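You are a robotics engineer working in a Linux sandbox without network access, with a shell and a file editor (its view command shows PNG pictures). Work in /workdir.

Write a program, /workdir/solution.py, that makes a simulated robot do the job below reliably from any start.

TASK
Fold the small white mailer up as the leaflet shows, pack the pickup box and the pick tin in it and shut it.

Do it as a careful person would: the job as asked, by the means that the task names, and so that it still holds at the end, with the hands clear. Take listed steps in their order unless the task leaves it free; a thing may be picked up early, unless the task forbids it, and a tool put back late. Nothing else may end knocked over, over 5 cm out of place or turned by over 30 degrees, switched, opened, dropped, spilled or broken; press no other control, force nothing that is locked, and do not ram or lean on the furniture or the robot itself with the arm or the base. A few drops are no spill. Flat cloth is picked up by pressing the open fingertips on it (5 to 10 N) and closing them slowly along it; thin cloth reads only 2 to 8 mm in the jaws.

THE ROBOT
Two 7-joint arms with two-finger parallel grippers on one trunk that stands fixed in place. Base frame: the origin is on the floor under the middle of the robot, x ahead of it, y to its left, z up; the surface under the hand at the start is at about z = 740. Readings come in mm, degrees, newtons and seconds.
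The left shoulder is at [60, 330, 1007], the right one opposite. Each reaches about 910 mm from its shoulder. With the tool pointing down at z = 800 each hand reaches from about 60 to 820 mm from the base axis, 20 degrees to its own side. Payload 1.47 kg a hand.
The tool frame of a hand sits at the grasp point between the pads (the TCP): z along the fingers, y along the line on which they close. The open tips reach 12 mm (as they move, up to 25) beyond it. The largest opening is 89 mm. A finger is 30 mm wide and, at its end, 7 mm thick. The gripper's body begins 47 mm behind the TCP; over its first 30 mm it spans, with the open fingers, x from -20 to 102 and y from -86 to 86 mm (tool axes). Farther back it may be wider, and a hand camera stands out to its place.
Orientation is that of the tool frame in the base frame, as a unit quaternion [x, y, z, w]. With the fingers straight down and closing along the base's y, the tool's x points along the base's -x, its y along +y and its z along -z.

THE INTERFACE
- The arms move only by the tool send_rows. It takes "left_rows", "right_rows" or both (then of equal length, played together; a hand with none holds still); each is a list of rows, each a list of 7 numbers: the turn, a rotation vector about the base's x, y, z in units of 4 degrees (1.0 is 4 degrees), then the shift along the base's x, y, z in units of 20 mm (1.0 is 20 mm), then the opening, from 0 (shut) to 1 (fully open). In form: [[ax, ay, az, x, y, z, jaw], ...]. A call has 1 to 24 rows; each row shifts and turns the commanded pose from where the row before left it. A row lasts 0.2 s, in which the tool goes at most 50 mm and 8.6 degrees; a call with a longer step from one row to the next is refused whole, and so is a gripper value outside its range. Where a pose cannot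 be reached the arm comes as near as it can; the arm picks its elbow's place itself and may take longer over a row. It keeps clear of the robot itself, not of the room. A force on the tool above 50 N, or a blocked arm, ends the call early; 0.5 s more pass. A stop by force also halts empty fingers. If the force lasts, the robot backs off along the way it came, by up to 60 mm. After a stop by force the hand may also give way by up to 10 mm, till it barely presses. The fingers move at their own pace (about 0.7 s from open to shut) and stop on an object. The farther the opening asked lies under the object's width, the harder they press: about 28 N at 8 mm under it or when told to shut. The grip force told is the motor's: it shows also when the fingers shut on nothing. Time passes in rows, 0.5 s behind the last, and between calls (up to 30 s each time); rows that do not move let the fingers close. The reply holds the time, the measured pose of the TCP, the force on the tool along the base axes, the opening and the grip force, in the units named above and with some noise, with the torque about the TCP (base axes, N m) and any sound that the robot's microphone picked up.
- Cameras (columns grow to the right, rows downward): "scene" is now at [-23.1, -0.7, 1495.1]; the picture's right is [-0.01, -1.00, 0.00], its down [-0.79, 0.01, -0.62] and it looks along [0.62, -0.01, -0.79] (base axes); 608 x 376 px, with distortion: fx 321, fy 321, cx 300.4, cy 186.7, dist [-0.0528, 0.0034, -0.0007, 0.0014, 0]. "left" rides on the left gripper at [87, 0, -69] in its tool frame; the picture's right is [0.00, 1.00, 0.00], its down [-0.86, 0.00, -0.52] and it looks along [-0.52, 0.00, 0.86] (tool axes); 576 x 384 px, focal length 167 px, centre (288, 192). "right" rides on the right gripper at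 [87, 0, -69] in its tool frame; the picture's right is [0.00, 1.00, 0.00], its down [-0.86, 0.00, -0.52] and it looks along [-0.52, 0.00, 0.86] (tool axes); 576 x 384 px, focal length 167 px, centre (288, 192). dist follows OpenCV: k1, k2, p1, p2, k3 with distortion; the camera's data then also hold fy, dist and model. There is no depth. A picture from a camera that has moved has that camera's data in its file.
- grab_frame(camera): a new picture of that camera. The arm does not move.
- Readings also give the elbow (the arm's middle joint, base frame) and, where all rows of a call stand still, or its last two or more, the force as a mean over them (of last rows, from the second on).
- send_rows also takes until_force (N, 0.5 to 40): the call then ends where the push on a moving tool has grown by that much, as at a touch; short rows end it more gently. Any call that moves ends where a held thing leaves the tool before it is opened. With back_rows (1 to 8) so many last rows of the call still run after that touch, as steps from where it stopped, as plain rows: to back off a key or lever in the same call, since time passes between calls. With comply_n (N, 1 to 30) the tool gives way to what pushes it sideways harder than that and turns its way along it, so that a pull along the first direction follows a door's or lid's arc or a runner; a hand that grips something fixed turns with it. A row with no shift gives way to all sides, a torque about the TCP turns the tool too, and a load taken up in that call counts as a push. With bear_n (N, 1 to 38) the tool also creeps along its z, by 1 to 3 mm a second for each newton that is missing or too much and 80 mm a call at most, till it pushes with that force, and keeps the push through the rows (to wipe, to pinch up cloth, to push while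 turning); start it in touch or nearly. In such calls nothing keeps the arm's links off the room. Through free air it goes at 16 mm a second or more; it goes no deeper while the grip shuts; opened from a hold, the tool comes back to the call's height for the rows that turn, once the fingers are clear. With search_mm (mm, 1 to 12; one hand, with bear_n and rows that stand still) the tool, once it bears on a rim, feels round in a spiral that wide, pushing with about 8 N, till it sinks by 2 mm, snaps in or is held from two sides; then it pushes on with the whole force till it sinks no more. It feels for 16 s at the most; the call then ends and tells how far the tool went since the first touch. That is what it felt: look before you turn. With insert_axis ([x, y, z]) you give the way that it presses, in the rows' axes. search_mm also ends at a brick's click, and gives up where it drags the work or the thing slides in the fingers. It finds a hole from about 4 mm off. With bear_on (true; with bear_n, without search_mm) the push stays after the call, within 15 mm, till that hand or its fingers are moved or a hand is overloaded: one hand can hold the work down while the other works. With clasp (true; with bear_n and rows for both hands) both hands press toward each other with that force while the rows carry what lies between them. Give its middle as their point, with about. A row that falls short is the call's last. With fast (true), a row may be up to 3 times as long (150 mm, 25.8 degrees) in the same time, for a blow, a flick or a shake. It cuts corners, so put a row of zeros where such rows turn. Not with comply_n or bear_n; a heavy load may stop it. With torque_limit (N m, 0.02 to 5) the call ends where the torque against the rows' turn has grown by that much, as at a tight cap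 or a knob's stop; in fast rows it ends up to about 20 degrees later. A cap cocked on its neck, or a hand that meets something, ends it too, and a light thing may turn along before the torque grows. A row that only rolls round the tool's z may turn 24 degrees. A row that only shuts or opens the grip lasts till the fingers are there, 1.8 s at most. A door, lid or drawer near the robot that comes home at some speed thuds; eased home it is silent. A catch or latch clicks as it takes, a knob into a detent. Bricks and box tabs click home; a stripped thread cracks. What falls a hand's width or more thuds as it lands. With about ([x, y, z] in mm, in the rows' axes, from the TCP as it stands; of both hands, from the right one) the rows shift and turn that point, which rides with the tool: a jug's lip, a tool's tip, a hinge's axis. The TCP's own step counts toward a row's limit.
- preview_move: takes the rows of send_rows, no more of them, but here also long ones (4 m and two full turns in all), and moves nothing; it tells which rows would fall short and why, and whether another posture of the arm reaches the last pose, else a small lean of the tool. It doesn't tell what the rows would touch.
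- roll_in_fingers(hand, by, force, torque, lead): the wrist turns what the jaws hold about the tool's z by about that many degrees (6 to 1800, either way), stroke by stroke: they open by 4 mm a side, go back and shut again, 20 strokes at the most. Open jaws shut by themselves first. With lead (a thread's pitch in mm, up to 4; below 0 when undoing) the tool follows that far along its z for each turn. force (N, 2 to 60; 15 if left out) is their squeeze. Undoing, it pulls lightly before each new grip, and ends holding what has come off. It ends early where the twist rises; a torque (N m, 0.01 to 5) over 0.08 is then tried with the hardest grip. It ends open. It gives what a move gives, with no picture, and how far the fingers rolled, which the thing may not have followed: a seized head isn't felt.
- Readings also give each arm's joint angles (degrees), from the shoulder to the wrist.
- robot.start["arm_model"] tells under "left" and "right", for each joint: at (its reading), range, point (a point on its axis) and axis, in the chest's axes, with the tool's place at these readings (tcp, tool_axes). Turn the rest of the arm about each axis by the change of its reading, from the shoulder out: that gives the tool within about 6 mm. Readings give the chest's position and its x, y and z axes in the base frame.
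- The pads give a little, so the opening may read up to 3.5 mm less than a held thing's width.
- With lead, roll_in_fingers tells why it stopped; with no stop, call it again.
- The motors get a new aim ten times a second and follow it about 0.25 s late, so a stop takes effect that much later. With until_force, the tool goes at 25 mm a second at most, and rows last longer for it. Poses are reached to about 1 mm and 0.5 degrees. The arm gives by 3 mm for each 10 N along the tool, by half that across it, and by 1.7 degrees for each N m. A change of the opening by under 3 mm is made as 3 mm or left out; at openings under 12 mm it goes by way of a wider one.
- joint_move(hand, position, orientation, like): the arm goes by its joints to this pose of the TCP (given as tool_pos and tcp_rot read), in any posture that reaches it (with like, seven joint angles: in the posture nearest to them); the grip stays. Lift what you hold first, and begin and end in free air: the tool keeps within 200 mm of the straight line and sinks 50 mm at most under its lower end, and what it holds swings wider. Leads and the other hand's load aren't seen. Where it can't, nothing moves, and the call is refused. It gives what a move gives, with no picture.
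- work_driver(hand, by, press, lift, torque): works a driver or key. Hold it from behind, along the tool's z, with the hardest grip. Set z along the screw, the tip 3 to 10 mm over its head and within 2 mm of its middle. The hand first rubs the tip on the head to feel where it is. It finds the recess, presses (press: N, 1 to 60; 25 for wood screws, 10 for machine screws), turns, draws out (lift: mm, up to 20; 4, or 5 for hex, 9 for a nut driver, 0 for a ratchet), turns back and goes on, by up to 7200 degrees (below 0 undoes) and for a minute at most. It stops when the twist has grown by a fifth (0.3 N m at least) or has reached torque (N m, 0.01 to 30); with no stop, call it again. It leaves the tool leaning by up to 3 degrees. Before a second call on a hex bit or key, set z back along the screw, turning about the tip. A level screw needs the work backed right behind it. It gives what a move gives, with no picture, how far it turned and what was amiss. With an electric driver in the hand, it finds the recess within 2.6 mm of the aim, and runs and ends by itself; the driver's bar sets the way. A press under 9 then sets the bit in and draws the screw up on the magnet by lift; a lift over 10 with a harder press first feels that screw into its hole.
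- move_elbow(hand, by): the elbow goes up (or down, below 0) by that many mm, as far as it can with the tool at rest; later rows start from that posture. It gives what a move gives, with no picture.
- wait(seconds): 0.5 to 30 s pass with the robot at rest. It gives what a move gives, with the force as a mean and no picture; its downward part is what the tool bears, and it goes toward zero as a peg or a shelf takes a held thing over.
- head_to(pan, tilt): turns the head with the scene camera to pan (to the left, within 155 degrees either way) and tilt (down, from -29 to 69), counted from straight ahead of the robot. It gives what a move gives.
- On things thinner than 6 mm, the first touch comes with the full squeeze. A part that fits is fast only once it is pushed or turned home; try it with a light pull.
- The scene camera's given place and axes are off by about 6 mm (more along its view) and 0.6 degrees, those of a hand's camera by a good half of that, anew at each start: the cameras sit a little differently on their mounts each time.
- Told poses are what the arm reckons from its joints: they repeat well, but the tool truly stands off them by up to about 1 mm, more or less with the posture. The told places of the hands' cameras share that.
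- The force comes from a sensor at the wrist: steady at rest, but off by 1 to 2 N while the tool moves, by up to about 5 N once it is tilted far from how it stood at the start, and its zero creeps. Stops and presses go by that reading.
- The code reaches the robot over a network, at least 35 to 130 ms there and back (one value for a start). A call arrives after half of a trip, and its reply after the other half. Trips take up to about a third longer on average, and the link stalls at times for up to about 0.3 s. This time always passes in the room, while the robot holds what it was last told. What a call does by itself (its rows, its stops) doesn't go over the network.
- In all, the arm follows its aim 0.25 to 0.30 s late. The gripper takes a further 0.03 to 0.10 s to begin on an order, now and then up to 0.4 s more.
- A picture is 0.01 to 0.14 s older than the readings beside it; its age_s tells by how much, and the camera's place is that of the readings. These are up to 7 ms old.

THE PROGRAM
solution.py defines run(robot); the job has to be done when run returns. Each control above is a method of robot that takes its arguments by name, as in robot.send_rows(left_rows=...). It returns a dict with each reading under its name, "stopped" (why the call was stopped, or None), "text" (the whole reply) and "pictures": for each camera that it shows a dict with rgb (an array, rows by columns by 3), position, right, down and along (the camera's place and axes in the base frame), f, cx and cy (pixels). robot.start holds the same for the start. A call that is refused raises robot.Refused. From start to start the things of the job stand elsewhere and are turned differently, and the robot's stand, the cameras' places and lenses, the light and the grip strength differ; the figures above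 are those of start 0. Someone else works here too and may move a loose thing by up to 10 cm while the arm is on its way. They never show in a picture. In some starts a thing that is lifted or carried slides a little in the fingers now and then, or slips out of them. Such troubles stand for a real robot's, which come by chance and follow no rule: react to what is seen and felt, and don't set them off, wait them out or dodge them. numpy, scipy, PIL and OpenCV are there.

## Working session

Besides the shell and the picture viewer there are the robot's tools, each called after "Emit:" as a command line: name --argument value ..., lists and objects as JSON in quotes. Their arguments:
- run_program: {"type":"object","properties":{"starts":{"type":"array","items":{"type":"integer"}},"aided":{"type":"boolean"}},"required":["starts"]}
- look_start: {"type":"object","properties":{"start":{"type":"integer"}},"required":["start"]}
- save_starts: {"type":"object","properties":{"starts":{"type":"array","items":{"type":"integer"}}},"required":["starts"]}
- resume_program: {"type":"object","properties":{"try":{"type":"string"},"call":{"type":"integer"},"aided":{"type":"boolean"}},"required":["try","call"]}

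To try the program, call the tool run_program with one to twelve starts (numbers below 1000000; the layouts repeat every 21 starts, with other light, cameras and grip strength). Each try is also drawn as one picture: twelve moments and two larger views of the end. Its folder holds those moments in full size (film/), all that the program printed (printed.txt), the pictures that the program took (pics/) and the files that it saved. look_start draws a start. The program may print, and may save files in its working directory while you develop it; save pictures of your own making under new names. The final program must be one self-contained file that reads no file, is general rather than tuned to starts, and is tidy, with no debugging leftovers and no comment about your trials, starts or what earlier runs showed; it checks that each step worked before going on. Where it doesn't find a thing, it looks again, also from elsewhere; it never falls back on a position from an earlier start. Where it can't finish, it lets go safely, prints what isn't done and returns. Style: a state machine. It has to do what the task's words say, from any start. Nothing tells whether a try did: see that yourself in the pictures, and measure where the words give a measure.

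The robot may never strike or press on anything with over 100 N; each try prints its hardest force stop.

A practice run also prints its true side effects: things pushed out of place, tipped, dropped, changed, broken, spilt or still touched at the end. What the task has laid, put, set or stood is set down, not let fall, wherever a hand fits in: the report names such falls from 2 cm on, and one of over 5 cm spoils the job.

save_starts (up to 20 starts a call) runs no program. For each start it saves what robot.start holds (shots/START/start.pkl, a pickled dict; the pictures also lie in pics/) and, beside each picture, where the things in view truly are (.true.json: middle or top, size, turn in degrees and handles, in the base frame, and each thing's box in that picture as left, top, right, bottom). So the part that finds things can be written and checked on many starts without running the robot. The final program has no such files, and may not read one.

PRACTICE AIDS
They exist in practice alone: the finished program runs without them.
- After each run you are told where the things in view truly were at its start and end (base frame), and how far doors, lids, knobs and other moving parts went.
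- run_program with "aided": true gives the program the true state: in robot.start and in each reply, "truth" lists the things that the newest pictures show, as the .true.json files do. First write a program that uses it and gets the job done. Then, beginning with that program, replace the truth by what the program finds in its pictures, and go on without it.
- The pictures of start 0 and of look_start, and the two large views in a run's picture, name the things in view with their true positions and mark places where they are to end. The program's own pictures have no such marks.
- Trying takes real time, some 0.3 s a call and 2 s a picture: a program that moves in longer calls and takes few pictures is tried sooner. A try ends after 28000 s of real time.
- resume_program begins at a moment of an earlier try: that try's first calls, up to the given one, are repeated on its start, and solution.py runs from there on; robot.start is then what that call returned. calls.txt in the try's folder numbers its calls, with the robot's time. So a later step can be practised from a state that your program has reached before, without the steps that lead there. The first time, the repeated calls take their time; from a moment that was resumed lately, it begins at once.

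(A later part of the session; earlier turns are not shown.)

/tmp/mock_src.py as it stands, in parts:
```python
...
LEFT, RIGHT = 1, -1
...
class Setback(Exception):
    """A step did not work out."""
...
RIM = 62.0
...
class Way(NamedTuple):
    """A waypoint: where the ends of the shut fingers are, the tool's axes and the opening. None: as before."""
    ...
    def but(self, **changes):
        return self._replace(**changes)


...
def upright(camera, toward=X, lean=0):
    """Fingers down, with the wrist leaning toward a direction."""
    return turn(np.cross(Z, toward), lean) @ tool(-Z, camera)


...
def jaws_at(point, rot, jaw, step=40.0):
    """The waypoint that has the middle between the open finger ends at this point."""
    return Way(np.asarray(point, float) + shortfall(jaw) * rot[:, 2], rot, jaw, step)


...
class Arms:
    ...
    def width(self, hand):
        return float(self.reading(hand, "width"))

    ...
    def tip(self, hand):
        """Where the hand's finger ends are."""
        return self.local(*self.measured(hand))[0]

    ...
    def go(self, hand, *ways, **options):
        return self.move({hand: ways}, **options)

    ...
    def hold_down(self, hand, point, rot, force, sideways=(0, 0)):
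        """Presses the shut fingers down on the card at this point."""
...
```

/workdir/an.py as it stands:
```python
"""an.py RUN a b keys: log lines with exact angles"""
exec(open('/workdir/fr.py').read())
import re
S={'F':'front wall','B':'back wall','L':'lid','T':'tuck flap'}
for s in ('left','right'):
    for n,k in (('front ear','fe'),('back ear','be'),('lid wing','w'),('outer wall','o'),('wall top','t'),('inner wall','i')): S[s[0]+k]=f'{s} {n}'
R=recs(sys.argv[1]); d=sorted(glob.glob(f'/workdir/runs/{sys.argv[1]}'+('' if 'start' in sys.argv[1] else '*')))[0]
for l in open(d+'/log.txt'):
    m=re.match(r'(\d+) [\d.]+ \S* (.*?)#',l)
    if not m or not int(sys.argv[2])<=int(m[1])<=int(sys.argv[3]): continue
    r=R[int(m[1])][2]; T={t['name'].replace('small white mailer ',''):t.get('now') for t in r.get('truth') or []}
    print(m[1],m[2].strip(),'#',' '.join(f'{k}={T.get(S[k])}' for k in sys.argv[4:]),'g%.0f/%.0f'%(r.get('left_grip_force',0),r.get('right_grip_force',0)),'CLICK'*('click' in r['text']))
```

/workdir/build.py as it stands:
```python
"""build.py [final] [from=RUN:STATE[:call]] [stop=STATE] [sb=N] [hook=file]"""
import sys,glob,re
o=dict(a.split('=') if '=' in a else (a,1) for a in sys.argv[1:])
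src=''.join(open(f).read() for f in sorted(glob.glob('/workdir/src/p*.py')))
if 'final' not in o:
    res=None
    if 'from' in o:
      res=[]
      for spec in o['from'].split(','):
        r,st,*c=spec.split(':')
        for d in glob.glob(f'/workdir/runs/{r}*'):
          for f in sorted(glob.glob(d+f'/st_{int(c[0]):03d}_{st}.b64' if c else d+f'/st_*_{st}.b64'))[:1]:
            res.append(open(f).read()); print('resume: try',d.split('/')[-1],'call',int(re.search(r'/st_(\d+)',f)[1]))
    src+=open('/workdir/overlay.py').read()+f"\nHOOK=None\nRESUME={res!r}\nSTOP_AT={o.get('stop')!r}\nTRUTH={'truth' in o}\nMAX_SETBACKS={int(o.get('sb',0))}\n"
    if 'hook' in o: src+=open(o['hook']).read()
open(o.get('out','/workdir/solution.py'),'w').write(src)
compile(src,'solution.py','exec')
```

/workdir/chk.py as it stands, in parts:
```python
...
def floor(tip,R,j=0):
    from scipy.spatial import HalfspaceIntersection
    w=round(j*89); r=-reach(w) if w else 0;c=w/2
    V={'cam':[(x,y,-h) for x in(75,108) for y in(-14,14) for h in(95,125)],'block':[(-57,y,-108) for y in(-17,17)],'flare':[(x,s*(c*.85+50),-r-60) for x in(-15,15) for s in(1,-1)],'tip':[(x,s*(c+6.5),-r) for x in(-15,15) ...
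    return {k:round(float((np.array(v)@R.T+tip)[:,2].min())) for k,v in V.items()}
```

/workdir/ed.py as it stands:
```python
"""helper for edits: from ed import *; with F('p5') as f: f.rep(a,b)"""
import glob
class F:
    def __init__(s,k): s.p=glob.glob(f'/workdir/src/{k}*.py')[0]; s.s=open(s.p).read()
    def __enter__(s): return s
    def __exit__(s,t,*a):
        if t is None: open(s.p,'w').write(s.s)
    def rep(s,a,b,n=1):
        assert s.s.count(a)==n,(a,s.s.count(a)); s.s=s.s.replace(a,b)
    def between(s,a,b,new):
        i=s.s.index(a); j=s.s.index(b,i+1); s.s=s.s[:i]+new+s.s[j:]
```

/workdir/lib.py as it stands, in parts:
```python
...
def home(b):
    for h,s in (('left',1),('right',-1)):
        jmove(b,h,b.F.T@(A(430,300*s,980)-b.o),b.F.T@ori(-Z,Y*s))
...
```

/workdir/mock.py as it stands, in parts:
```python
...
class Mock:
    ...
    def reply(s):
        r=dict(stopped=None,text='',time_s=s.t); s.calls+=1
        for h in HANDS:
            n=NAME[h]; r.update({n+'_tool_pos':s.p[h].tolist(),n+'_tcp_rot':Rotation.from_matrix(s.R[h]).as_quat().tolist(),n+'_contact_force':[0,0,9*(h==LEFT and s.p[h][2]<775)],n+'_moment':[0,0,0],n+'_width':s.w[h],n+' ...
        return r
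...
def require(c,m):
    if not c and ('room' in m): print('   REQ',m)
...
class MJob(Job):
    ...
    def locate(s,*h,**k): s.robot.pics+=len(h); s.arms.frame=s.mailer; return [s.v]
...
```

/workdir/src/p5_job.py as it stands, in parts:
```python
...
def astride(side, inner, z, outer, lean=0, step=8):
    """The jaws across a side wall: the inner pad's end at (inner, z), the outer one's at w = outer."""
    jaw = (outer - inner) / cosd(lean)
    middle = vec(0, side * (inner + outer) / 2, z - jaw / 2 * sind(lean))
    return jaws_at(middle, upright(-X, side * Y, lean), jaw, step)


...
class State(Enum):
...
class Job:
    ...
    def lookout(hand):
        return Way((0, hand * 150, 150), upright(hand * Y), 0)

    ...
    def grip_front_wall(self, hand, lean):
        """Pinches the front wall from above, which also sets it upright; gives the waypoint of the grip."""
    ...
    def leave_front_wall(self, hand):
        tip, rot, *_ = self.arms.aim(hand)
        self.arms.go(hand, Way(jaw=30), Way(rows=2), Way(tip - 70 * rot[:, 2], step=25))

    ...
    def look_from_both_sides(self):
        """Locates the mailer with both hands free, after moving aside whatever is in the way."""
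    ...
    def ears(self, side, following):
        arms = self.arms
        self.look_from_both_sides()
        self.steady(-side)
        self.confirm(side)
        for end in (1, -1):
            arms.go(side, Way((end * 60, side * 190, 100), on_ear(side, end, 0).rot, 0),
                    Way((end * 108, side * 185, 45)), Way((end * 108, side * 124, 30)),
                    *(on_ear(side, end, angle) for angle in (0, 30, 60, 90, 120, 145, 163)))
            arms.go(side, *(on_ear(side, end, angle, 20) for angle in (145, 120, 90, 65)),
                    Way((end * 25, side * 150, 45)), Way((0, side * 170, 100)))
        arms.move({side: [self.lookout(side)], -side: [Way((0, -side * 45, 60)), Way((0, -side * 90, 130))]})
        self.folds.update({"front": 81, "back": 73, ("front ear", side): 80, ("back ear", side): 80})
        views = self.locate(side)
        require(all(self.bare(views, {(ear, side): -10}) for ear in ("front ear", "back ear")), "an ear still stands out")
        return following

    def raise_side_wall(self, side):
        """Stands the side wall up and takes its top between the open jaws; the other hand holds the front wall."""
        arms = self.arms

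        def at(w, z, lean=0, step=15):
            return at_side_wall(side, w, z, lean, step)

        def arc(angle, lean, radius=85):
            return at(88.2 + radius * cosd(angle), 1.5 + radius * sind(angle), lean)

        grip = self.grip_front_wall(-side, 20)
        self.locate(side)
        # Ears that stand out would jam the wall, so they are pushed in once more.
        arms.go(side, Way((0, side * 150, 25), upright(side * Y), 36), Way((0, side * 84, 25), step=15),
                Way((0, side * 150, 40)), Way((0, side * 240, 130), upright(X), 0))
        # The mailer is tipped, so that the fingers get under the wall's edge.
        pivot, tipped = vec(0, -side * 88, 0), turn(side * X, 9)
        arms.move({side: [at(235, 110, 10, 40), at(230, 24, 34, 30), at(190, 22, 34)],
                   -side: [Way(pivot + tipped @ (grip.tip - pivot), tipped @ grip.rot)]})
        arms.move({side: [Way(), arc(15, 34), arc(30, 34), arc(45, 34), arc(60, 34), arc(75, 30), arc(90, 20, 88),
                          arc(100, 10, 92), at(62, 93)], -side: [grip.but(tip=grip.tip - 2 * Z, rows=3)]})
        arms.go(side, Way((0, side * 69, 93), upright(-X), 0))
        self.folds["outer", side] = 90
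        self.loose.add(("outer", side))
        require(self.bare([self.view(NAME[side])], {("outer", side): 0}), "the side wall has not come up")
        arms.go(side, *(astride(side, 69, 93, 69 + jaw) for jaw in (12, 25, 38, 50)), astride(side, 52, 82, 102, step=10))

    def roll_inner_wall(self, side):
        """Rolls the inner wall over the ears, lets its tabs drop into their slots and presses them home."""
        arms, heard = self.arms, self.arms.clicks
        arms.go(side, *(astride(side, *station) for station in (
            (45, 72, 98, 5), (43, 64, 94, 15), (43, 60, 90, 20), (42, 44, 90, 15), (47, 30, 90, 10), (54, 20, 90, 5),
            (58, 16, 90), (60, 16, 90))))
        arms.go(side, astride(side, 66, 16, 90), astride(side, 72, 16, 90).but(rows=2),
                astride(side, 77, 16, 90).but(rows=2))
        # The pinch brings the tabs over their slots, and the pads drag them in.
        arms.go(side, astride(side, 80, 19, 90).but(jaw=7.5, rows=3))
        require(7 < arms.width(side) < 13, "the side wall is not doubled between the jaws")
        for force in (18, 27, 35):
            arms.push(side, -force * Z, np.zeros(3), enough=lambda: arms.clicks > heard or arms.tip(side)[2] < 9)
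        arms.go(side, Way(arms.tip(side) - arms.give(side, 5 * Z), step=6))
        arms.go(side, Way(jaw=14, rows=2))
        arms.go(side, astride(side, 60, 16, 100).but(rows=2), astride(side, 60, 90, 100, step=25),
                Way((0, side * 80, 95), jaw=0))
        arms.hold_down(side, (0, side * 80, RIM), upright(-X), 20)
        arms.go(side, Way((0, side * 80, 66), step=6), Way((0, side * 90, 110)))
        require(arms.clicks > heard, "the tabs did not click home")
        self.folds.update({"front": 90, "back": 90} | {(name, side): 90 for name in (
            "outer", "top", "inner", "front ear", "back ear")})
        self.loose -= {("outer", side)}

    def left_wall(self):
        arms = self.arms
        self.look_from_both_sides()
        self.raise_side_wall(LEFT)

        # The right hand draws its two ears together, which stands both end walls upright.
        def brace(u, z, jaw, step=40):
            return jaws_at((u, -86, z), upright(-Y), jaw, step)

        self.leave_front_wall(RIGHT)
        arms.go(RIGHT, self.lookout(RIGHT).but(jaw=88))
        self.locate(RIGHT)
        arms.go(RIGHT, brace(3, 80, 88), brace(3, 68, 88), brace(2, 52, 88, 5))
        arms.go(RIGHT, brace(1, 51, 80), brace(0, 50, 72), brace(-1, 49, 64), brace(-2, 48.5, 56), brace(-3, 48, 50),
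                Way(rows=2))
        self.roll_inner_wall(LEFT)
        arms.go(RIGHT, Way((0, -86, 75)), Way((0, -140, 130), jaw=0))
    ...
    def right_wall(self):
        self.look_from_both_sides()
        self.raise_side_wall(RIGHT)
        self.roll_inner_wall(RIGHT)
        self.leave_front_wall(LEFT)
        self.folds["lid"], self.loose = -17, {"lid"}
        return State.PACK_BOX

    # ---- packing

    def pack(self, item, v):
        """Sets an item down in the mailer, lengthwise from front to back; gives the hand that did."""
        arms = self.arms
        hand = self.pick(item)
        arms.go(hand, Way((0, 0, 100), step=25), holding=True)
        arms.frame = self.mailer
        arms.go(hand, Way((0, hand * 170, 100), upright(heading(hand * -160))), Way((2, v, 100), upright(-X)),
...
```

```bash
cd /workdir && python3 - <<'E'
from ed import *
with F('p5') as f:
    f.between("    def roll_inner_wall(self, side):","    # ---- packing",'''    def roll_inner_wall(self, side):
        """Rolls the inner wall over the ears, lets its tabs drop into their slots and presses them home."""
        arms, heard = self.arms, self.arms.clicks

        def follow(*stations, rows=1):
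            arms.go(side, *(astride(side, *station).but(rows=rows) for station in stations))

        for _ in range(3):
            if ("inner", side) in self.folds:
                arms.go(side, astride(side, 62, 130, 143, 25, 40), astride(side, 62, 72, 143, 25, 15))
                follow((45, 68, 115, 20))
            else:
                follow((45, 72, 98, 5))
            self.folds.update({("top", side): 60, ("inner", side): 60})
            follow((43, 64, 94, 15), (50, 58, 90, 20), (52, 44, 90, 15), (50, 30, 90, 10), (51, 18, 90, 3), (54, 11, 90))
            # The pads rise as they close, or their friction would jam the tabs on the floor.
            follow((62, 13, 90), (70, 15, 90), (74, 17, 90), (77, 17, 90), (80, 17, 90), rows=2)
            require(7 < arms.width(side) < 17, "the side wall is not doubled between the jaws")
            follow((76, 15, 90), (80, 15, 90), (76, 13, 90), rows=3)
            arms.go(side, astride(side, 60, 14, 100).but(rows=2), astride(side, 60, 90, 100, step=25))
            arms.go(side, Way((0, side * 80, 95), jaw=0))
            arms.hold_down(side, (0, side * 80, RIM), upright(-X), 20)
            arms.go(side, Way((0, side * 80, 66), step=6), Way((0, side * 90, 110)))
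            if arms.clicks > heard:
                break
        require(arms.clicks > heard, "the tabs did not click home")
        self.folds.update({"front": 90, "back": 90} | {(name, side): 90 for name in (
            "outer", "top", "inner", "front ear", "back ear")})
        self.loose -= {("outer", side)}

    def brace_end_walls(self):
        """The right hand drags its two ears together to their stop and eases off: both end walls then stand upright."""
        arms = self.arms

        def pads(u, z, jaw, step=40):
            return jaws_at((u, -88, z), upright(-Y), jaw, step)

        arms.go(RIGHT, self.lookout(RIGHT).but(jaw=88))
        self.locate(RIGHT)
        for _ in range(3):
            arms.go(RIGHT, pads(3, 80, 88), pads(3, 68, 88), pads(3, 49, 88, 5))
            arms.go(RIGHT, pads(2, 48, 80), pads(1, 46.5, 72), pads(0, 45, 64), pads(-1, 44, 56), Way(rows=2))
            if arms.tip(RIGHT)[2] < 49:
                arms.go(RIGHT, pads(-1, 45.5, 62).but(rows=2))
                return
            arms.go(RIGHT, pads(0, 80, 56))
        raise Setback("the end walls do not stand upright")

    def left_wall(self):
        self.look_from_both_sides()
        if ("inner", LEFT) not in self.folds:
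            self.raise_side_wall(LEFT, self.grip_front_wall(RIGHT, 20))
            self.leave_front_wall(RIGHT)
        self.brace_end_walls()
        self.roll_inner_wall(LEFT)
        self.arms.go(RIGHT, Way((0, -88, 75)), Way((0, -140, 130), jaw=0))
        return State.RIGHT_WALL

    def right_wall(self):
        self.look_from_both_sides()
        grip = self.grip_front_wall(LEFT, 20)
        if ("inner", RIGHT) not in self.folds:
            self.raise_side_wall(RIGHT, grip)
        self.roll_inner_wall(RIGHT)
        self.leave_front_wall(LEFT)
        self.folds["lid"], self.loose = -17, {"lid"}
        return State.PACK_BOX

''')
    f.rep("def raise_side_wall(self, side):","def raise_side_wall(self, side, grip):")
    f.rep("""        grip = self.grip_front_wall(-side, 20)
        self.locate(side)
""","""        self.locate(side)
""")
E
timeout 200 python3 mock.py 3 11 | grep -v "crease.*arms close\|jump\|^The mailer\|shut_lid.*close\|near end [0-6]$" | head -30; python3 build.py sb=0
```

```text
start 3 edge 436 turned [514.  75. -80.] square [500.   0.   0.] t 621 calls 288 pics 50
      left_wall:1428>roll_inner_wall:1383 left J7 near end 10
      left_wall:1428>roll_inner_wall:1383 left reach 13
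      right_wall:1437>roll_inner_wall:1383 right J7 near end 10
      right_wall:1437>roll_inner_wall:1383 right reach 13
   moved pick tin in TURN_BLANK to [ 535. -260.  135.]
start 11 edge 324 turned [439. 120. -80.] square [464.   0.   0.] t 649 calls 302 pics 54
      left_wall:1428>roll_inner_wall:1388 left J7 near end 10
      left_wall:1428>roll_inner_wall:1383 left J7 near end 10
      left_wall:1428>roll_inner_wall:1383 left reach 66
      right_wall:1437>roll_inner_wall:1383 right reach 58
      right_wall:1437>roll_inner_wall:1383 right J7 near end 10
```

```bash
cd /workdir && python3 - <<'E'
from ed import *
with F('p5') as f:
    f.rep("""astride(side, 62, 130, 143, 25, 40), astride(side, 62, 72, 143, 25, 15))
                follow((45, 68, 115, 20))""","""astride(side, 60, 130, 143, 15, 40), astride(side, 60, 64, 143, 15, 15))
                follow((45, 66, 115, 15))""")
    f.rep("(50, 58, 90, 20), (52, 44, 90, 15)","(50, 58, 90, 17), (52, 44, 90, 15)")
E
timeout 200 python3 mock.py 3 11 | grep -v "crease.*arms close\|jump\|^The mailer\|shut_lid.*close\|near end [0-6]$" | head -30
sed -i "s/r=dict(stopped=None,text='',time_s=s.t)/r=dict(stopped=None,text='click',time_s=s.t)/" mock.py; python3 build.py sb=0
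```

```text
start 3 edge 436 turned [514.  75. -80.] square [500.   0.   0.] t 621 calls 288 pics 50
   moved pick tin in TURN_BLANK to [ 535. -260.  135.]
start 11 edge 324 turned [439. 120. -80.] square [464.   0.   0.] t 653 calls 302 pics 54
      left_wall:1428>roll_inner_wall:1388 left J7 near end 9
      left_wall:1428>roll_inner_wall:1383 left J7 near end 10
      left_wall:1428>roll_inner_wall:1384 left J7 near end 9
      right_wall:1437>roll_inner_wall:1383 right J7 near end 7
```

Emit:
run_program --starts '[3,4,10,11,14,15]' --aided true

```text
start 3: the program ran to its end; ended at 344 s after 189 calls; force stops 0; side effects: none; picture: runs/065_start3/film.png
truly, at the start (base frame, mm): small white mailer middle [604.0, -25.0, 741.0], turned -84.0 degrees; pickup box middle [601.0, 291.0, 749.0], turned -113.0 degrees; small white mailer inside top [608.0, -24.0, 743.0], turned -84.0 degrees; pick tin middle [610.0, -289.0, 748.0], turned 17.0 degrees; small white mailer right front ear middle [534.0, -141.0, 741.0], turned to -0.0 degrees (shut 90.0, open 0.0); small white mailer right inner wall middle [623.0, -207.0, 741.0], turned to 0.0 degrees (shut 90.0, open 0.0); small white mailer right wall top middle [620.0, -175.0, 741.0], turned to 0.0 degrees (shut 90.0, open 0.0); small white mailer right outer wall middle [616.0, -142.0, 741.0], turned to -0.0 degrees (shut 90.0, open 0.0); small white mailer front wall middle [521.0, -33.0, 741.0], turned to 0.0 degrees (shut 90.0, open 0.0); small white mailer left front ear middle [511.0, 75.0, 741.0], turned to -0.0 degrees (shut 90.0, open 0.0); small white mailer right back ear middle [697.0, -124.0, 741.0], turned to 0.0 degrees (shut 90.0, open 0.0); small white mailer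 left inner wall middle [585.0, 158.0, 741.0], turned to 0.0 degrees (shut 90.0, open 0.0); small white mailer left wall top middle [588.0, 125.0, 741.0], turned to 0.0 degrees (shut 90.0, open 0.0); small white mailer left outer wall middle [591.0, 93.0, 741.0], turned to -0.0 degrees (shut 90.0, open 0.0); small white mailer back wall middle [687.0, -16.0, 741.0], turned to -0.0 degrees (shut 90.0, open 0.0); lamp jewel middle [498.0, -180.0, 585.0], turned -90.0 degrees
truly, at the end (base frame, mm): small white mailer middle [499.0, -12.0, 741.0], turned -89.0 degrees; pickup box middle [601.0, 291.0, 749.0], turned -113.0 degrees; small white mailer inside top [503.0, -12.0, 743.0], turned -89.0 degrees; pick tin middle [610.0, -289.0, 748.0], turned 17.0 degrees; small white mailer left inner wall middle [498.0, 93.0, 814.0], turned to 63.9 degrees (shut 90.0, open 0.0); small white mailer left wall top middle [497.0, 114.0, 791.0], turned to 21.7 degrees (shut 90.0, open 0.0); small white mailer right lid wing middle [603.0, -109.0, 840.0], turned to -0.4 degrees (shut 90.0, open 0.0); small white mailer right inner wall middle [501.0, -195.0, 742.0], turned to 0.0 degrees (shut 90.0, open 0.0); small white mailer right front ear middle [456.0, -109.0, 775.0], turned to 60.4 degrees (shut 90.0, open 0.0); small white mailer left lid wing middle [601.0, 88.0, 841.0], turned to 0.1 degrees (shut 90.0, open 0.0); small white mailer right wall top middle [500.0, -163.0, 742.0], turned to 0.1 degrees (shut 90.0, open 0.0); small white mailer right back ear middle [543.0, -109.0, 775.0], turned to 59.2 degrees (shut 90.0, open 0.0); small white mailer left front ear middle [457.0, 77.0, 776.0], turned to 79.8 degrees (shut 90.0, open 0.0); small white mailer left outer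 wall middle [498.0, 95.0, 765.0], turned to 51.8 degrees (shut 90.0, open 0.0); small white mailer right outer wall middle [500.0, -130.0, 742.0], turned to 0.1 degrees (shut 90.0, open 0.0); small white mailer left back ear middle [538.0, 79.0, 775.0], turned to 77.2 degrees (shut 90.0, open 0.0)
truly, parts that move: small white mailer right front ear turns from 90 (shut) to 0 (open) degrees: -0 at the start, -49.9 to 153.7 on the way, 60.4 at the end; small white mailer right inner wall turns from 90 (shut) to 0 (open) degrees: 0 at the start, 0 to 0.1 on the way, 0 at the end; small white mailer right wall top turns from 90 (shut) to 0 (open) degrees: 0 at the start, 0 to 0.1 on the way, 0.1 at the end; small white mailer right outer wall turns from 90 (shut) to 0 (open) degrees: -0 at the start, -0.6 to 8.6 on the way, 0.1 at the end; small white mailer front wall turns from 90 (shut) to 0 (open) degrees: 0 at the start, -0.1 to 153.6 on the way, 71.6 at the end; small white mailer left front ear turns from 90 (shut) to 0 (open) degrees: -0 at the start, -49.9 to 156.9 on the way, 79.8 at the end; small white mailer right back ear turns from 90 (shut) to 0 (open) degrees: 0 at the start, -37.4 to 151.5 on the way, 59.2 at the end; small white mailer left inner wall turns from 90 (shut) to 0 (open) degrees: 0 at the start, 0 to 108.3 on the way, 63.9 at the end
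call 183 LEFT_WALL: the side wall is not doubled between the jaws
stop before LEFT_WALL call 189 t 344.0 rbe=59 L=-18 B=72 F=72 lbe=77 rfe=60 lfe=80 lo=52 li=64 lt=22
end t 344.0 calls 189 rbe=59 T=-0 L=-18 B=72 F=72 lbe=77 rfe=60 lfe=80 ro=0 lo=52 li=64 lt=22

start 4: the program ran to its end; ended at 502 s after 277 calls; force stops 0; side effects: none; picture: runs/065_start4/film.png
truly, at the start (base frame, mm): small white mailer middle [460.0, -77.0, 741.0], turned -69.0 degrees; pickup box middle [501.0, 240.0, 749.0], turned -112.0 degrees; small white mailer inside top [464.0, -75.0, 743.0], turned -69.0 degrees; pick tin middle [542.0, -350.0, 748.0], turned 16.0 degrees; small white mailer right front ear middle [421.0, -207.0, 741.0], turned to -0.0 degrees (shut 90.0, open 0.0); small white mailer right outer wall middle [502.0, -187.0, 741.0], turned to -0.0 degrees (shut 90.0, open 0.0); small white mailer right wall top middle [513.0, -218.0, 741.0], turned to 0.0 degrees (shut 90.0, open 0.0); small white mailer front wall middle [382.0, -106.0, 741.0], turned to 0.0 degrees (shut 90.0, open 0.0); small white mailer left inner wall middle [395.0, 95.0, 741.0], turned to 0.0 degrees (shut 90.0, open 0.0); small white mailer left wall top middle [407.0, 65.0, 741.0], turned to 0.0 degrees (shut 90.0, open 0.0); small white mailer right inner wall middle [525.0, -248.0, 741.0], turned to 0.0 degrees (shut 90.0, open 0.0); small white mailer left outer wall middle [418.0, 34.0, 741.0], turned to -0.0 degrees (shut 90.0, open 0.0); small white mailer left front ear middle [345.0, -4.0, 741.0], turned to -0.0 degrees (shut 90.0, open 0.0); small white mailer left back ear middle [498.0, 54.0, 741.0], turned to 0.0 degrees (shut 90.0, open 0.0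); small white mailer right back ear middle [575.0, -149.0, 741.0], turned to 0.0 degrees (shut 90.0, open 0.0); small white mailer back wall middle [538.0, -47.0, 741.0], turned to -0.0 degrees (shut 90.0, open 0.0)
truly, at the end (base frame, mm): small white mailer middle [465.0, -10.0, 741.0], turned -90.0 degrees; pickup box middle [539.0, 302.0, 749.0], turned -112.0 degrees; small white mailer inside top [469.0, -10.0, 743.0], turned -90.0 degrees; pick tin middle [542.0, -350.0, 748.0], turned 16.0 degrees; small white mailer right lid wing middle [542.0, -109.0, 849.0], turned to -1.4 degrees (shut 90.0, open 0.0); small white mailer left lid wing middle [543.0, 89.0, 849.0], turned to 0.0 degrees (shut 90.0, open 0.0); small white mailer right wall top middle [465.0, -95.0, 802.0], turned to 69.7 degrees (shut 90.0, open 0.0); small white mailer left wall top middle [466.0, 76.0, 800.0], turned to 92.9 degrees (shut 90.0, open 0.0); small white mailer left front ear middle [436.0, 76.0, 770.0], turned to 89.5 degrees (shut 90.0, open 0.0); small white mailer left outer wall middle [466.0, 79.0, 771.0], turned to 89.5 degrees (shut 90.0, open 0.0); small white mailer right outer wall middle [465.0, -98.0, 771.0], turned to 89.7 degrees (shut 90.0, open 0.0); small white mailer right inner wall middle [465.0, -90.0, 774.0], turned to 107.6 degrees (shut 90.0, open 0.0); small white mailer left inner wall middle [466.0, 72.0, 771.0], turned to 86.4 degrees (shut 90.0, open 0.0); small white mailer left back ear middle [497.0, 75.0, 770.0], turned to 89.5 degrees (shut 90.0, open 0.0); small white mailer tuck flap middle [572.0, -10.0, 921.0], turned to 0.9 degrees (shut 90.0, open 0.0); small white mailer lid middle [542.0, -10.0, 849.0], turned to -20.8 degrees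 (shut 90.0, open 0.0)
truly, parts that move: small white mailer right front ear turns from 90 (shut) to 0 (open) degrees: -0 at the start, -50.4 to 156.8 on the way, 89.5 at the end; small white mailer right outer wall turns from 90 (shut) to 0 (open) degrees: -0 at the start, -0.5 to 90.4 on the way, 89.7 at the end; small white mailer right wall top turns from 90 (shut) to 0 (open) degrees: 0 at the start, 0 to 99.1 on the way, 69.7 at the end; small white mailer front wall turns from 90 (shut) to 0 (open) degrees: 0 at the start, 0 to 153.7 on the way, 89.9 at the end; small white mailer left inner wall turns from 90 (shut) to 0 (open) degrees: 0 at the start, -0.1 to 109.2 on the way, 86.4 at the end; small white mailer left wall top turns from 90 (shut) to 0 (open) degrees: 0 at the start, -0.1 to 99.1 on the way, 92.9 at the end; small white mailer right inner wall turns from 90 (shut) to 0 (open) degrees: 0 at the start, 0 to 108.6 on the way, 107.6 at the end; small white mailer left outer wall turns from 90 (shut) to 0 (open) degrees: -0 at the start, -0 to 90.5 on the way, 89.5 at the end
call 271 RIGHT_WALL: the tabs did not click home
stop before RIGHT_WALL call 277 t 501.5 T=1 L=-22 B=88 F=90 lbe=90 rbe=90 rfe=90 lfe=90 ro=90 li=86 lt=93 lo=90 ri=108 rt=70 rw=-2
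end t 501.5 calls 277 T=1 L=-22 B=88 F=90 lbe=90 rbe=90 rfe=90 lfe=90 ro=90 li=86 lt=93 lo=90 ri=108 rt=70 rw=-2

start 10: the program ran to its end; ended at 251 s after 137 calls; force stops 0; side effects: none; picture: runs/065_start10/film.png
truly, at the start (base frame, mm): small white mailer middle [592.0, -48.0, 741.0], turned -119.0 degrees; pickup box middle [627.0, 282.0, 749.0], turned -71.0 degrees; small white mailer inside top [596.0, -50.0, 743.0], turned -119.0 degrees; pick tin middle [619.0, -276.0, 748.0], turned 34.0 degrees; small white mailer left front ear middle [573.0, 86.0, 741.0], turned to -0.0 degrees (shut 90.0, open 0.0); small white mailer front wall middle [519.0, -8.0, 741.0], turned to 0.0 degrees (shut 90.0, open 0.0); small white mailer left outer wall middle [649.0, 55.0, 741.0], turned to -0.0 degrees (shut 90.0, open 0.0); small white mailer left wall top middle [665.0, 84.0, 741.0], turned to 0.0 degrees (shut 90.0, open 0.0); small white mailer right front ear middle [468.0, -104.0, 741.0], turned to -0.0 degrees (shut 90.0, open 0.0); small white mailer left inner wall middle [681.0, 112.0, 741.0], turned to 0.0 degrees (shut 90.0, open 0.0); small white mailer right outer wall middle [535.0, -152.0, 741.0], turned to -0.0 degrees (shut 90.0, open 0.0); small white mailer left back ear middle [717.0, 7.0, 741.0], turned to 0.0 degrees (shut 90.0, open 0.0); preamp valve middle [498.0, 115.0, 608.0], turned -82.0 degrees; small white mailer back wall middle [666.0, -89.0, 741.0], turned to -0.0 degrees (shut 90.0, open 0.0); preamp valve middle [498.0, 195.0, 608.0], turned -102.0 degrees; small white mailer right wall top middle [519.0, -180.0, 741.0], turned to 0.0 degrees (shut 90.0, open 0.0)
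truly, at the end (base frame, mm): small white mailer middle [498.0, 2.0, 742.0], turned -90.0 degrees; pickup box middle [627.0, 282.0, 749.0], turned -71.0 degrees; small white mailer inside top [502.0, 2.0, 743.0], turned -90.0 degrees; pick tin middle [640.0, -318.0, 748.0], turned 35.0 degrees; small white mailer right inner wall middle [498.0, -181.0, 742.0], turned to 0.0 degrees (shut 90.0, open 0.0); small white mailer right lid wing middle [604.0, -97.0, 839.0], turned to 0.0 degrees (shut 90.0, open 0.0); small white mailer left inner wall middle [498.0, 185.0, 742.0], turned to -0.0 degrees (shut 90.0, open 0.0); small white mailer left lid wing middle [604.0, 101.0, 839.0], turned to 0.1 degrees (shut 90.0, open 0.0); small white mailer right front ear middle [458.0, -87.0, 775.0], turned to 78.9 degrees (shut 90.0, open 0.0); small white mailer left front ear middle [426.0, 108.0, 765.0], turned to -27.5 degrees (shut 90.0, open 0.0); small white mailer right wall top middle [498.0, -149.0, 742.0], turned to 0.0 degrees (shut 90.0, open 0.0); small white mailer left wall top middle [498.0, 153.0, 742.0], turned to -0.0 degrees (shut 90.0, open 0.0); small white mailer right back ear middle [540.0, -88.0, 776.0], turned to 77.8 degrees (shut 90.0, open 0.0); small white mailer right outer wall middle [498.0, -116.0, 742.0], turned to 0.1 degrees (shut 90.0, open 0.0); small white mailer left outer wall middle [498.0, 120.0, 742.0], turned to 0.0 degrees (shut 90.0, open 0.0); small white mailer left back ear middle [568.0, 110.0, 766.0], turned to -16.3 degrees (shut 90.0, open 0.0)
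truly, parts that move: small white mailer left front ear turns from 90 (shut) to 0 (open) degrees: -0 at the start, -48.6 to 0.3 on the way, -27.5 at the end; small white mailer front wall turns from 90 (shut) to 0 (open) degrees: 0 at the start, 0 to 153.2 on the way, 73.1 at the end; small white mailer left outer wall turns from 90 (shut) to 0 (open) degrees: -0 at the start, -0 to 0.3 on the way, 0 at the end; small white mailer left wall top turns from 90 (shut) to 0 (open) degrees: 0 at the start, 0 to 0.1 on the way, -0 at the end; small white mailer right front ear turns from 90 (shut) to 0 (open) degrees: -0 at the start, -48.6 to 153.9 on the way, 78.9 at the end; small white mailer left inner wall turns from 90 (shut) to 0 (open) degrees: 0 at the start, 0 to 0 on the way, -0 at the end; small white mailer right outer wall turns from 90 (shut) to 0 (open) degrees: -0 at the start, -0.9 to 0.1 on the way, 0.1 at the end; small white mailer left back ear turns from 90 (shut) to 0 (open) degrees: 0 at the start, -41.1 to 0.1 on the way, -16.3 at the end
call 131 RIGHT_EARS: an ear still stands out
stop before RIGHT_EARS call 137 t 250.5 rbe=78 L=-17 B=70 F=73 lbe=-16 rfe=79 lfe=-28
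end t 250.5 calls 137 ro=0 rbe=78 T=1 L=-17 B=70 F=73 lbe=-16 rfe=79 lfe=-28

start 11: the program ran to its end; ended at 70 s after 44 calls; force stops 1, the hardest at 50 N; side effects: none; picture: runs/065_start11/film.png
truly, at the start (base frame, mm): small white mailer middle [477.0, 61.0, 741.0], turned -75.0 degrees; pickup box middle [517.0, 435.0, 749.0], turned -95.0 degrees; small white mailer inside top [481.0, 62.0, 743.0], turned -75.0 degrees; pick tin middle [517.0, -207.0, 748.0], turned 10.0 degrees; small white mailer right front ear middle [426.0, -66.0, 741.0], turned to -0.0 degrees (shut 90.0, open 0.0); small white mailer front wall middle [397.0, 39.0, 741.0], turned to 0.0 degrees (shut 90.0, open 0.0); small white mailer right outer wall middle [508.0, -53.0, 741.0], turned to -0.0 degrees (shut 90.0, open 0.0); small white mailer right wall top middle [517.0, -85.0, 741.0], turned to 0.0 degrees (shut 90.0, open 0.0); small white mailer right inner wall middle [525.0, -116.0, 741.0], turned to 0.0 degrees (shut 90.0, open 0.0); small white mailer right back ear middle [585.0, -23.0, 741.0], turned to 0.0 degrees (shut 90.0, open 0.0); small white mailer left front ear middle [369.0, 144.0, 741.0], turned to -0.0 degrees (shut 90.0, open 0.0); small white mailer back wall middle [558.0, 82.0, 741.0], turned to -0.0 degrees (shut 90.0, open 0.0); small white mailer left outer wall middle [446.0, 174.0, 741.0], turned to -0.0 degrees (shut 90.0, open 0.0); amplifier chassis middle [470.0, 605.0, 624.0], turned -90.0 degrees; small white mailer left wall top middle [438.0, 206.0, 741.0], turned to 0.0 degrees (shut 90.0, open 0.0); small white mailer right lid wing middle [663.0, 9.0, 741.0], turned to 0.0 degrees (shut 90.0, open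 0.0)
truly, at the end (base frame, mm): small white mailer middle [477.0, 60.0, 741.0], turned -75.0 degrees; pickup box middle [517.0, 435.0, 749.0], turned -95.0 degrees; small white mailer inside top [481.0, 61.0, 743.0], turned -75.0 degrees; pick tin middle [571.0, -268.0, 748.0], turned 10.0 degrees; small white mailer left inner wall middle [429.0, 237.0, 742.0], turned to -0.0 degrees (shut 90.0, open 0.0); small white mailer left wall top middle [438.0, 206.0, 742.0], turned to -0.0 degrees (shut 90.0, open 0.0); small white mailer right inner wall middle [525.0, -116.0, 742.0], turned to -0.0 degrees (shut 90.0, open 0.0); small white mailer right front ear middle [427.0, -66.0, 741.0], turned to -0.0 degrees (shut 90.0, open 0.0); small white mailer left outer wall middle [446.0, 174.0, 742.0], turned to 0.0 degrees (shut 90.0, open 0.0); small white mailer right wall top middle [517.0, -85.0, 742.0], turned to -0.0 degrees (shut 90.0, open 0.0); small white mailer right outer wall middle [508.0, -53.0, 742.0], turned to 0.0 degrees (shut 90.0, open 0.0); small white mailer left back ear middle [528.0, 187.0, 742.0], turned to 0.0 degrees (shut 90.0, open 0.0); small white mailer left front ear middle [369.0, 144.0, 741.0], turned to -0.0 degrees (shut 90.0, open 0.0); small white mailer left lid wing middle [611.0, 199.0, 741.0], turned to 0.0 degrees (shut 90.0, open 0.0); small white mailer front wall middle [397.0, 39.0, 741.0], turned to 0.0 degrees (shut 90.0, open 0.0); small white mailer right back ear middle [585.0, -23.0, 741.0], turned to 0.0 degrees (shut 90.0, open 0.0)
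truly, parts that move: small white mailer right front ear turns from 90 (shut) to 0 (open) degrees: -0 at the start, -0 to -0 on the way, -0 at the end; small white mailer front wall turns from 90 (shut) to 0 (open) degrees: 0 at the start, 0 to 0 on the way, 0 at the end; small white mailer right outer wall turns from 90 (shut) to 0 (open) degrees: -0 at the start, -0 to -0 on the way, 0 at the end; small white mailer right wall top turns from 90 (shut) to 0 (open) degrees: 0 at the start, 0 to 0 on the way, -0 at the end; small white mailer right inner wall turns from 90 (shut) to 0 (open) degrees: 0 at the start, 0 to 0 on the way, -0 at the end; small white mailer right back ear turns from 90 (shut) to 0 (open) degrees: 0 at the start, 0 to 0 on the way, 0 at the end; small white mailer left front ear turns from 90 (shut) to 0 (open) degrees: -0 at the start, -0 to -0 on the way, -0 at the end; small white mailer back wall turns from 90 (shut) to 0 (open) degrees: -0 at the start, -0 to -0 on the way, -0 at the end
call 38 TURN_BLANK: the left hand was blocked
stop before TURN_BLANK call 44 t 70.0 
end t 70.0 calls 44

start 14: the program ran to its end; ended at 581 s after 294 calls; force stops 0; side effects: none; picture: runs/065_start14/film.png
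truly, at the start (base frame, mm): small white mailer middle [568.0, 80.0, 741.0], turned 147.0 degrees; pickup box middle [577.0, 349.0, 749.0], turned -105.0 degrees; small white mailer inside top [566.0, 77.0, 743.0], turned 147.0 degrees; pick tin middle [569.0, -256.0, 748.0], turned 1.0 degrees; small white mailer tuck flap middle [436.0, -125.0, 741.0], turned to -0.0 degrees (shut 90.0, open 0.0); small white mailer lid middle [478.0, -59.0, 741.0], turned to -0.0 degrees (shut 90.0, open 0.0); small white mailer right inner wall middle [414.0, 179.0, 741.0], turned to 0.0 degrees (shut 90.0, open 0.0); small white mailer right wall top middle [441.0, 161.0, 741.0], turned to 0.0 degrees (shut 90.0, open 0.0); small white mailer right outer wall middle [469.0, 144.0, 741.0], turned to -0.0 degrees (shut 90.0, open 0.0); small white mailer left lid wing middle [561.0, -113.0, 741.0], turned to 0.0 degrees (shut 90.0, open 0.0); small white mailer right lid wing middle [395.0, -7.0, 741.0], turned to 0.0 degrees (shut 90.0, open 0.0); small white mailer right front ear middle [521.0, 208.0, 741.0], turned to -0.0 degrees (shut 90.0, open 0.0); small white mailer right back ear middle [432.0, 69.0, 741.0], turned to 0.0 degrees (shut 90.0, open 0.0); small white mailer back wall middle [523.0, 9.0, 741.0], turned to -0.0 degrees (shut 90.0, open 0.0); small white mailer left back ear middle [615.0, -48.0, 741.0], turned to 0.0 degrees (shut 90.0, open 0.0); small white mailer front wall middle [613.0, 150.0, 741.0], turned to 0.0 degrees (shut 90.0, open 0.0)
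truly, at the end (base frame, mm): small white mailer right wall top middle [481.0, -75.0, 801.0], turned to 89.0 degrees (shut 90.0, open 0.0); small white mailer left wall top middle [482.0, 95.0, 800.0], turned to 91.0 degrees (shut 90.0, open 0.0); small white mailer right outer wall middle [481.0, -78.0, 771.0], turned to 89.5 degrees (shut 90.0, open 0.0); small white mailer left outer wall middle [482.0, 99.0, 771.0], turned to 89.5 degrees (shut 90.0, open 0.0); small white mailer left lid wing middle [483.0, 87.0, 777.0], turned to 90.3 degrees (shut 90.0, open 0.0); small white mailer right inner wall middle [481.0, -71.0, 772.0], turned to 90.3 degrees (shut 90.0, open 0.0); small white mailer left inner wall middle [482.0, 92.0, 771.0], turned to 88.3 degrees (shut 90.0, open 0.0); small white mailer lid middle [482.0, 10.0, 798.0], turned to 91.3 degrees (shut 90.0, open 0.0); small white mailer front wall middle [427.0, 11.0, 771.0], turned to 89.2 degrees (shut 90.0, open 0.0); small white mailer back wall middle [535.0, 10.0, 771.0], turned to 91.2 degrees (shut 90.0, open 0.0); mailer leaflet middle [787.0, 465.0, 873.0], turned -86.0 degrees
truly, parts that move: small white mailer tuck flap turns from 90 (shut) to 0 (open) degrees: -0 at the start, -2.8 to 109.5 on the way, 88.2 at the end; small white mailer lid turns from 90 (shut) to 0 (open) degrees: -0 at the start, -45.1 to 91.4 on the way, 91.3 at the end; small white mailer right inner wall turns from 90 (shut) to 0 (open) degrees: 0 at the start, 0 to 100.9 on the way, 90.3 at the end; small white mailer right wall top turns from 90 (shut) to 0 (open) degrees: 0 at the start, 0 to 98.5 on the way, 89 at the end; small white mailer right outer wall turns from 90 (shut) to 0 (open) degrees: -0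 at the start, -0.1 to 90.4 on the way, 89.5 at the end; small white mailer left lid wing turns from 90 (shut) to 0 (open) degrees: 0 at the start, -0.1 to 172 on the way, 90.3 at the end; small white mailer right lid wing turns from 90 (shut) to 0 (open) degrees: 0 at the start, -1.5 to 172 on the way, 90.1 at the end; small white mailer right front ear turns from 90 (shut) to 0 (open) degrees: -0 at the start, -57.8 to 155.1 on the way, 89.5 at the end
The mailer is folded, packed and shut.
end t 580.6 calls 294 rfe=90 T=88 L=91 B=91 F=90 lbe=90 rbe=90 lfe=90 ro=90 lo=90 rt=89 li=88 lt=91 ri=90 rw=90 lw=90

start 15: the program ran to its end; ended at 379 s after 230 calls; force stops 0; side effects: none; picture: runs/065_start15/film.png
truly, at the start (base frame, mm): small white mailer middle [492.0, -144.0, 741.0], turned -53.0 degrees; pickup box middle [542.0, 209.0, 749.0], turned -119.0 degrees; small white mailer inside top [495.0, -142.0, 743.0], turned -53.0 degrees; pick tin middle [509.0, -405.0, 748.0], turned 17.0 degrees; small white mailer left back ear middle [491.0, -8.0, 741.0], turned to 0.0 degrees (shut 90.0, open 0.0); small white mailer left inner wall middle [381.0, 1.0, 741.0], turned to 0.0 degrees (shut 90.0, open 0.0); small white mailer left lid wing middle [564.0, 35.0, 741.0], turned to 0.0 degrees (shut 90.0, open 0.0); small white mailer left wall top middle [400.0, -25.0, 741.0], turned to 0.0 degrees (shut 90.0, open 0.0); small white mailer left outer wall middle [420.0, -51.0, 741.0], turned to -0.0 degrees (shut 90.0, open 0.0); small white mailer front wall middle [426.0, -195.0, 741.0], turned to 0.0 degrees (shut 90.0, open 0.0); small white mailer right front ear middle [493.0, -281.0, 741.0], turned to -0.0 degrees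 (shut 90.0, open 0.0); small white mailer back wall middle [559.0, -94.0, 741.0], turned to -0.0 degrees (shut 90.0, open 0.0); small white mailer lid middle [624.0, -44.0, 741.0], turned to -0.0 degrees (shut 90.0, open 0.0); small white mailer left front ear middle [361.0, -108.0, 741.0], turned to -0.0 degrees (shut 90.0, open 0.0); small white mailer tuck flap middle [686.0, 3.0, 741.0], turned to -0.0 degrees (shut 90.0, open 0.0); small white mailer right outer wall middle [564.0, -238.0, 741.0], turned to -0.0 degrees (shut 90.0, open 0.0)
truly, at the end (base frame, mm): small white mailer middle [492.0, -144.0, 741.0], turned -53.0 degrees; pickup box middle [557.0, 288.0, 749.0], turned -120.0 degrees; small white mailer inside top [495.0, -142.0, 743.0], turned -53.0 degrees; pick tin middle [509.0, -405.0, 748.0], turned 17.0 degrees; small white mailer left inner wall middle [381.0, 1.0, 741.0], turned to 0.0 degrees (shut 90.0, open 0.0); small white mailer right front ear middle [493.0, -281.0, 741.0], turned to -0.0 degrees (shut 90.0, open 0.0); small white mailer left back ear middle [491.0, -8.0, 741.0], turned to 0.0 degrees (shut 90.0, open 0.0); small white mailer left wall top middle [400.0, -25.0, 741.0], turned to 0.0 degrees (shut 90.0, open 0.0); small white mailer left lid wing middle [564.0, 35.0, 741.0], turned to 0.0 degrees (shut 90.0, open 0.0); small white mailer left outer wall middle [420.0, -51.0, 741.0], turned to -0.0 degrees (shut 90.0, open 0.0); small white mailer front wall middle [426.0, -195.0, 741.0], turned to 0.0 degrees (shut 90.0, open 0.0); small white mailer right inner wall middle [603.0, -290.0, 741.0], turned to 0.0 degrees (shut 90.0, open 0.0); small white mailer right wall top middle [584.0, -264.0, 741.0], turned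 to 0.0 degrees (shut 90.0, open 0.0); small white mailer right outer wall middle [564.0, -238.0, 741.0], turned to -0.0 degrees (shut 90.0, open 0.0); small white mailer left front ear middle [361.0, -108.0, 741.0], turned to -0.0 degrees (shut 90.0, open 0.0); small white mailer back wall middle [559.0, -94.0, 741.0], turned to -0.0 degrees (shut 90.0, open 0.0)
truly, parts that move: small white mailer left back ear turns from 90 (shut) to 0 (open) degrees: 0 at the start, 0 to 0 on the way, 0 at the end; small white mailer left inner wall turns from 90 (shut) to 0 (open) degrees: 0 at the start, 0 to 0 on the way, 0 at the end; small white mailer left lid wing turns from 90 (shut) to 0 (open) degrees: 0 at the start, 0 to 0 on the way, 0 at the end; small white mailer left wall top turns from 90 (shut) to 0 (open) degrees: 0 at the start, 0 to 0 on the way, 0 at the end; small white mailer left outer wall turns from 90 (shut) to 0 (open) degrees: -0 at the start, -0 to -0 on the way, -0 at the end; small white mailer front wall turns from 90 (shut) to 0 (open) degrees: 0 at the start, 0 to 0 on the way, 0 at the end; small white mailer right front ear turns from 90 (shut) to 0 (open) degrees: -0 at the start, -0 to -0 on the way, -0 at the end; small white mailer back wall turns from 90 (shut) to 0 (open) degrees: -0 at the start, -0 to -0 on the way, -0 at the end
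Not done: TURN_BLANK, LIFT_LID, BACK_WALL, LIFT_FRONT, FRONT_WALL, SQUARE_UP, RIGHT_EARS, LEFT_EARS, LEFT_WALL, RIGHT_WALL, PACK_BOX, PACK_TIN, WINGS, SHUT_LID
end t 378.5 calls 230
```

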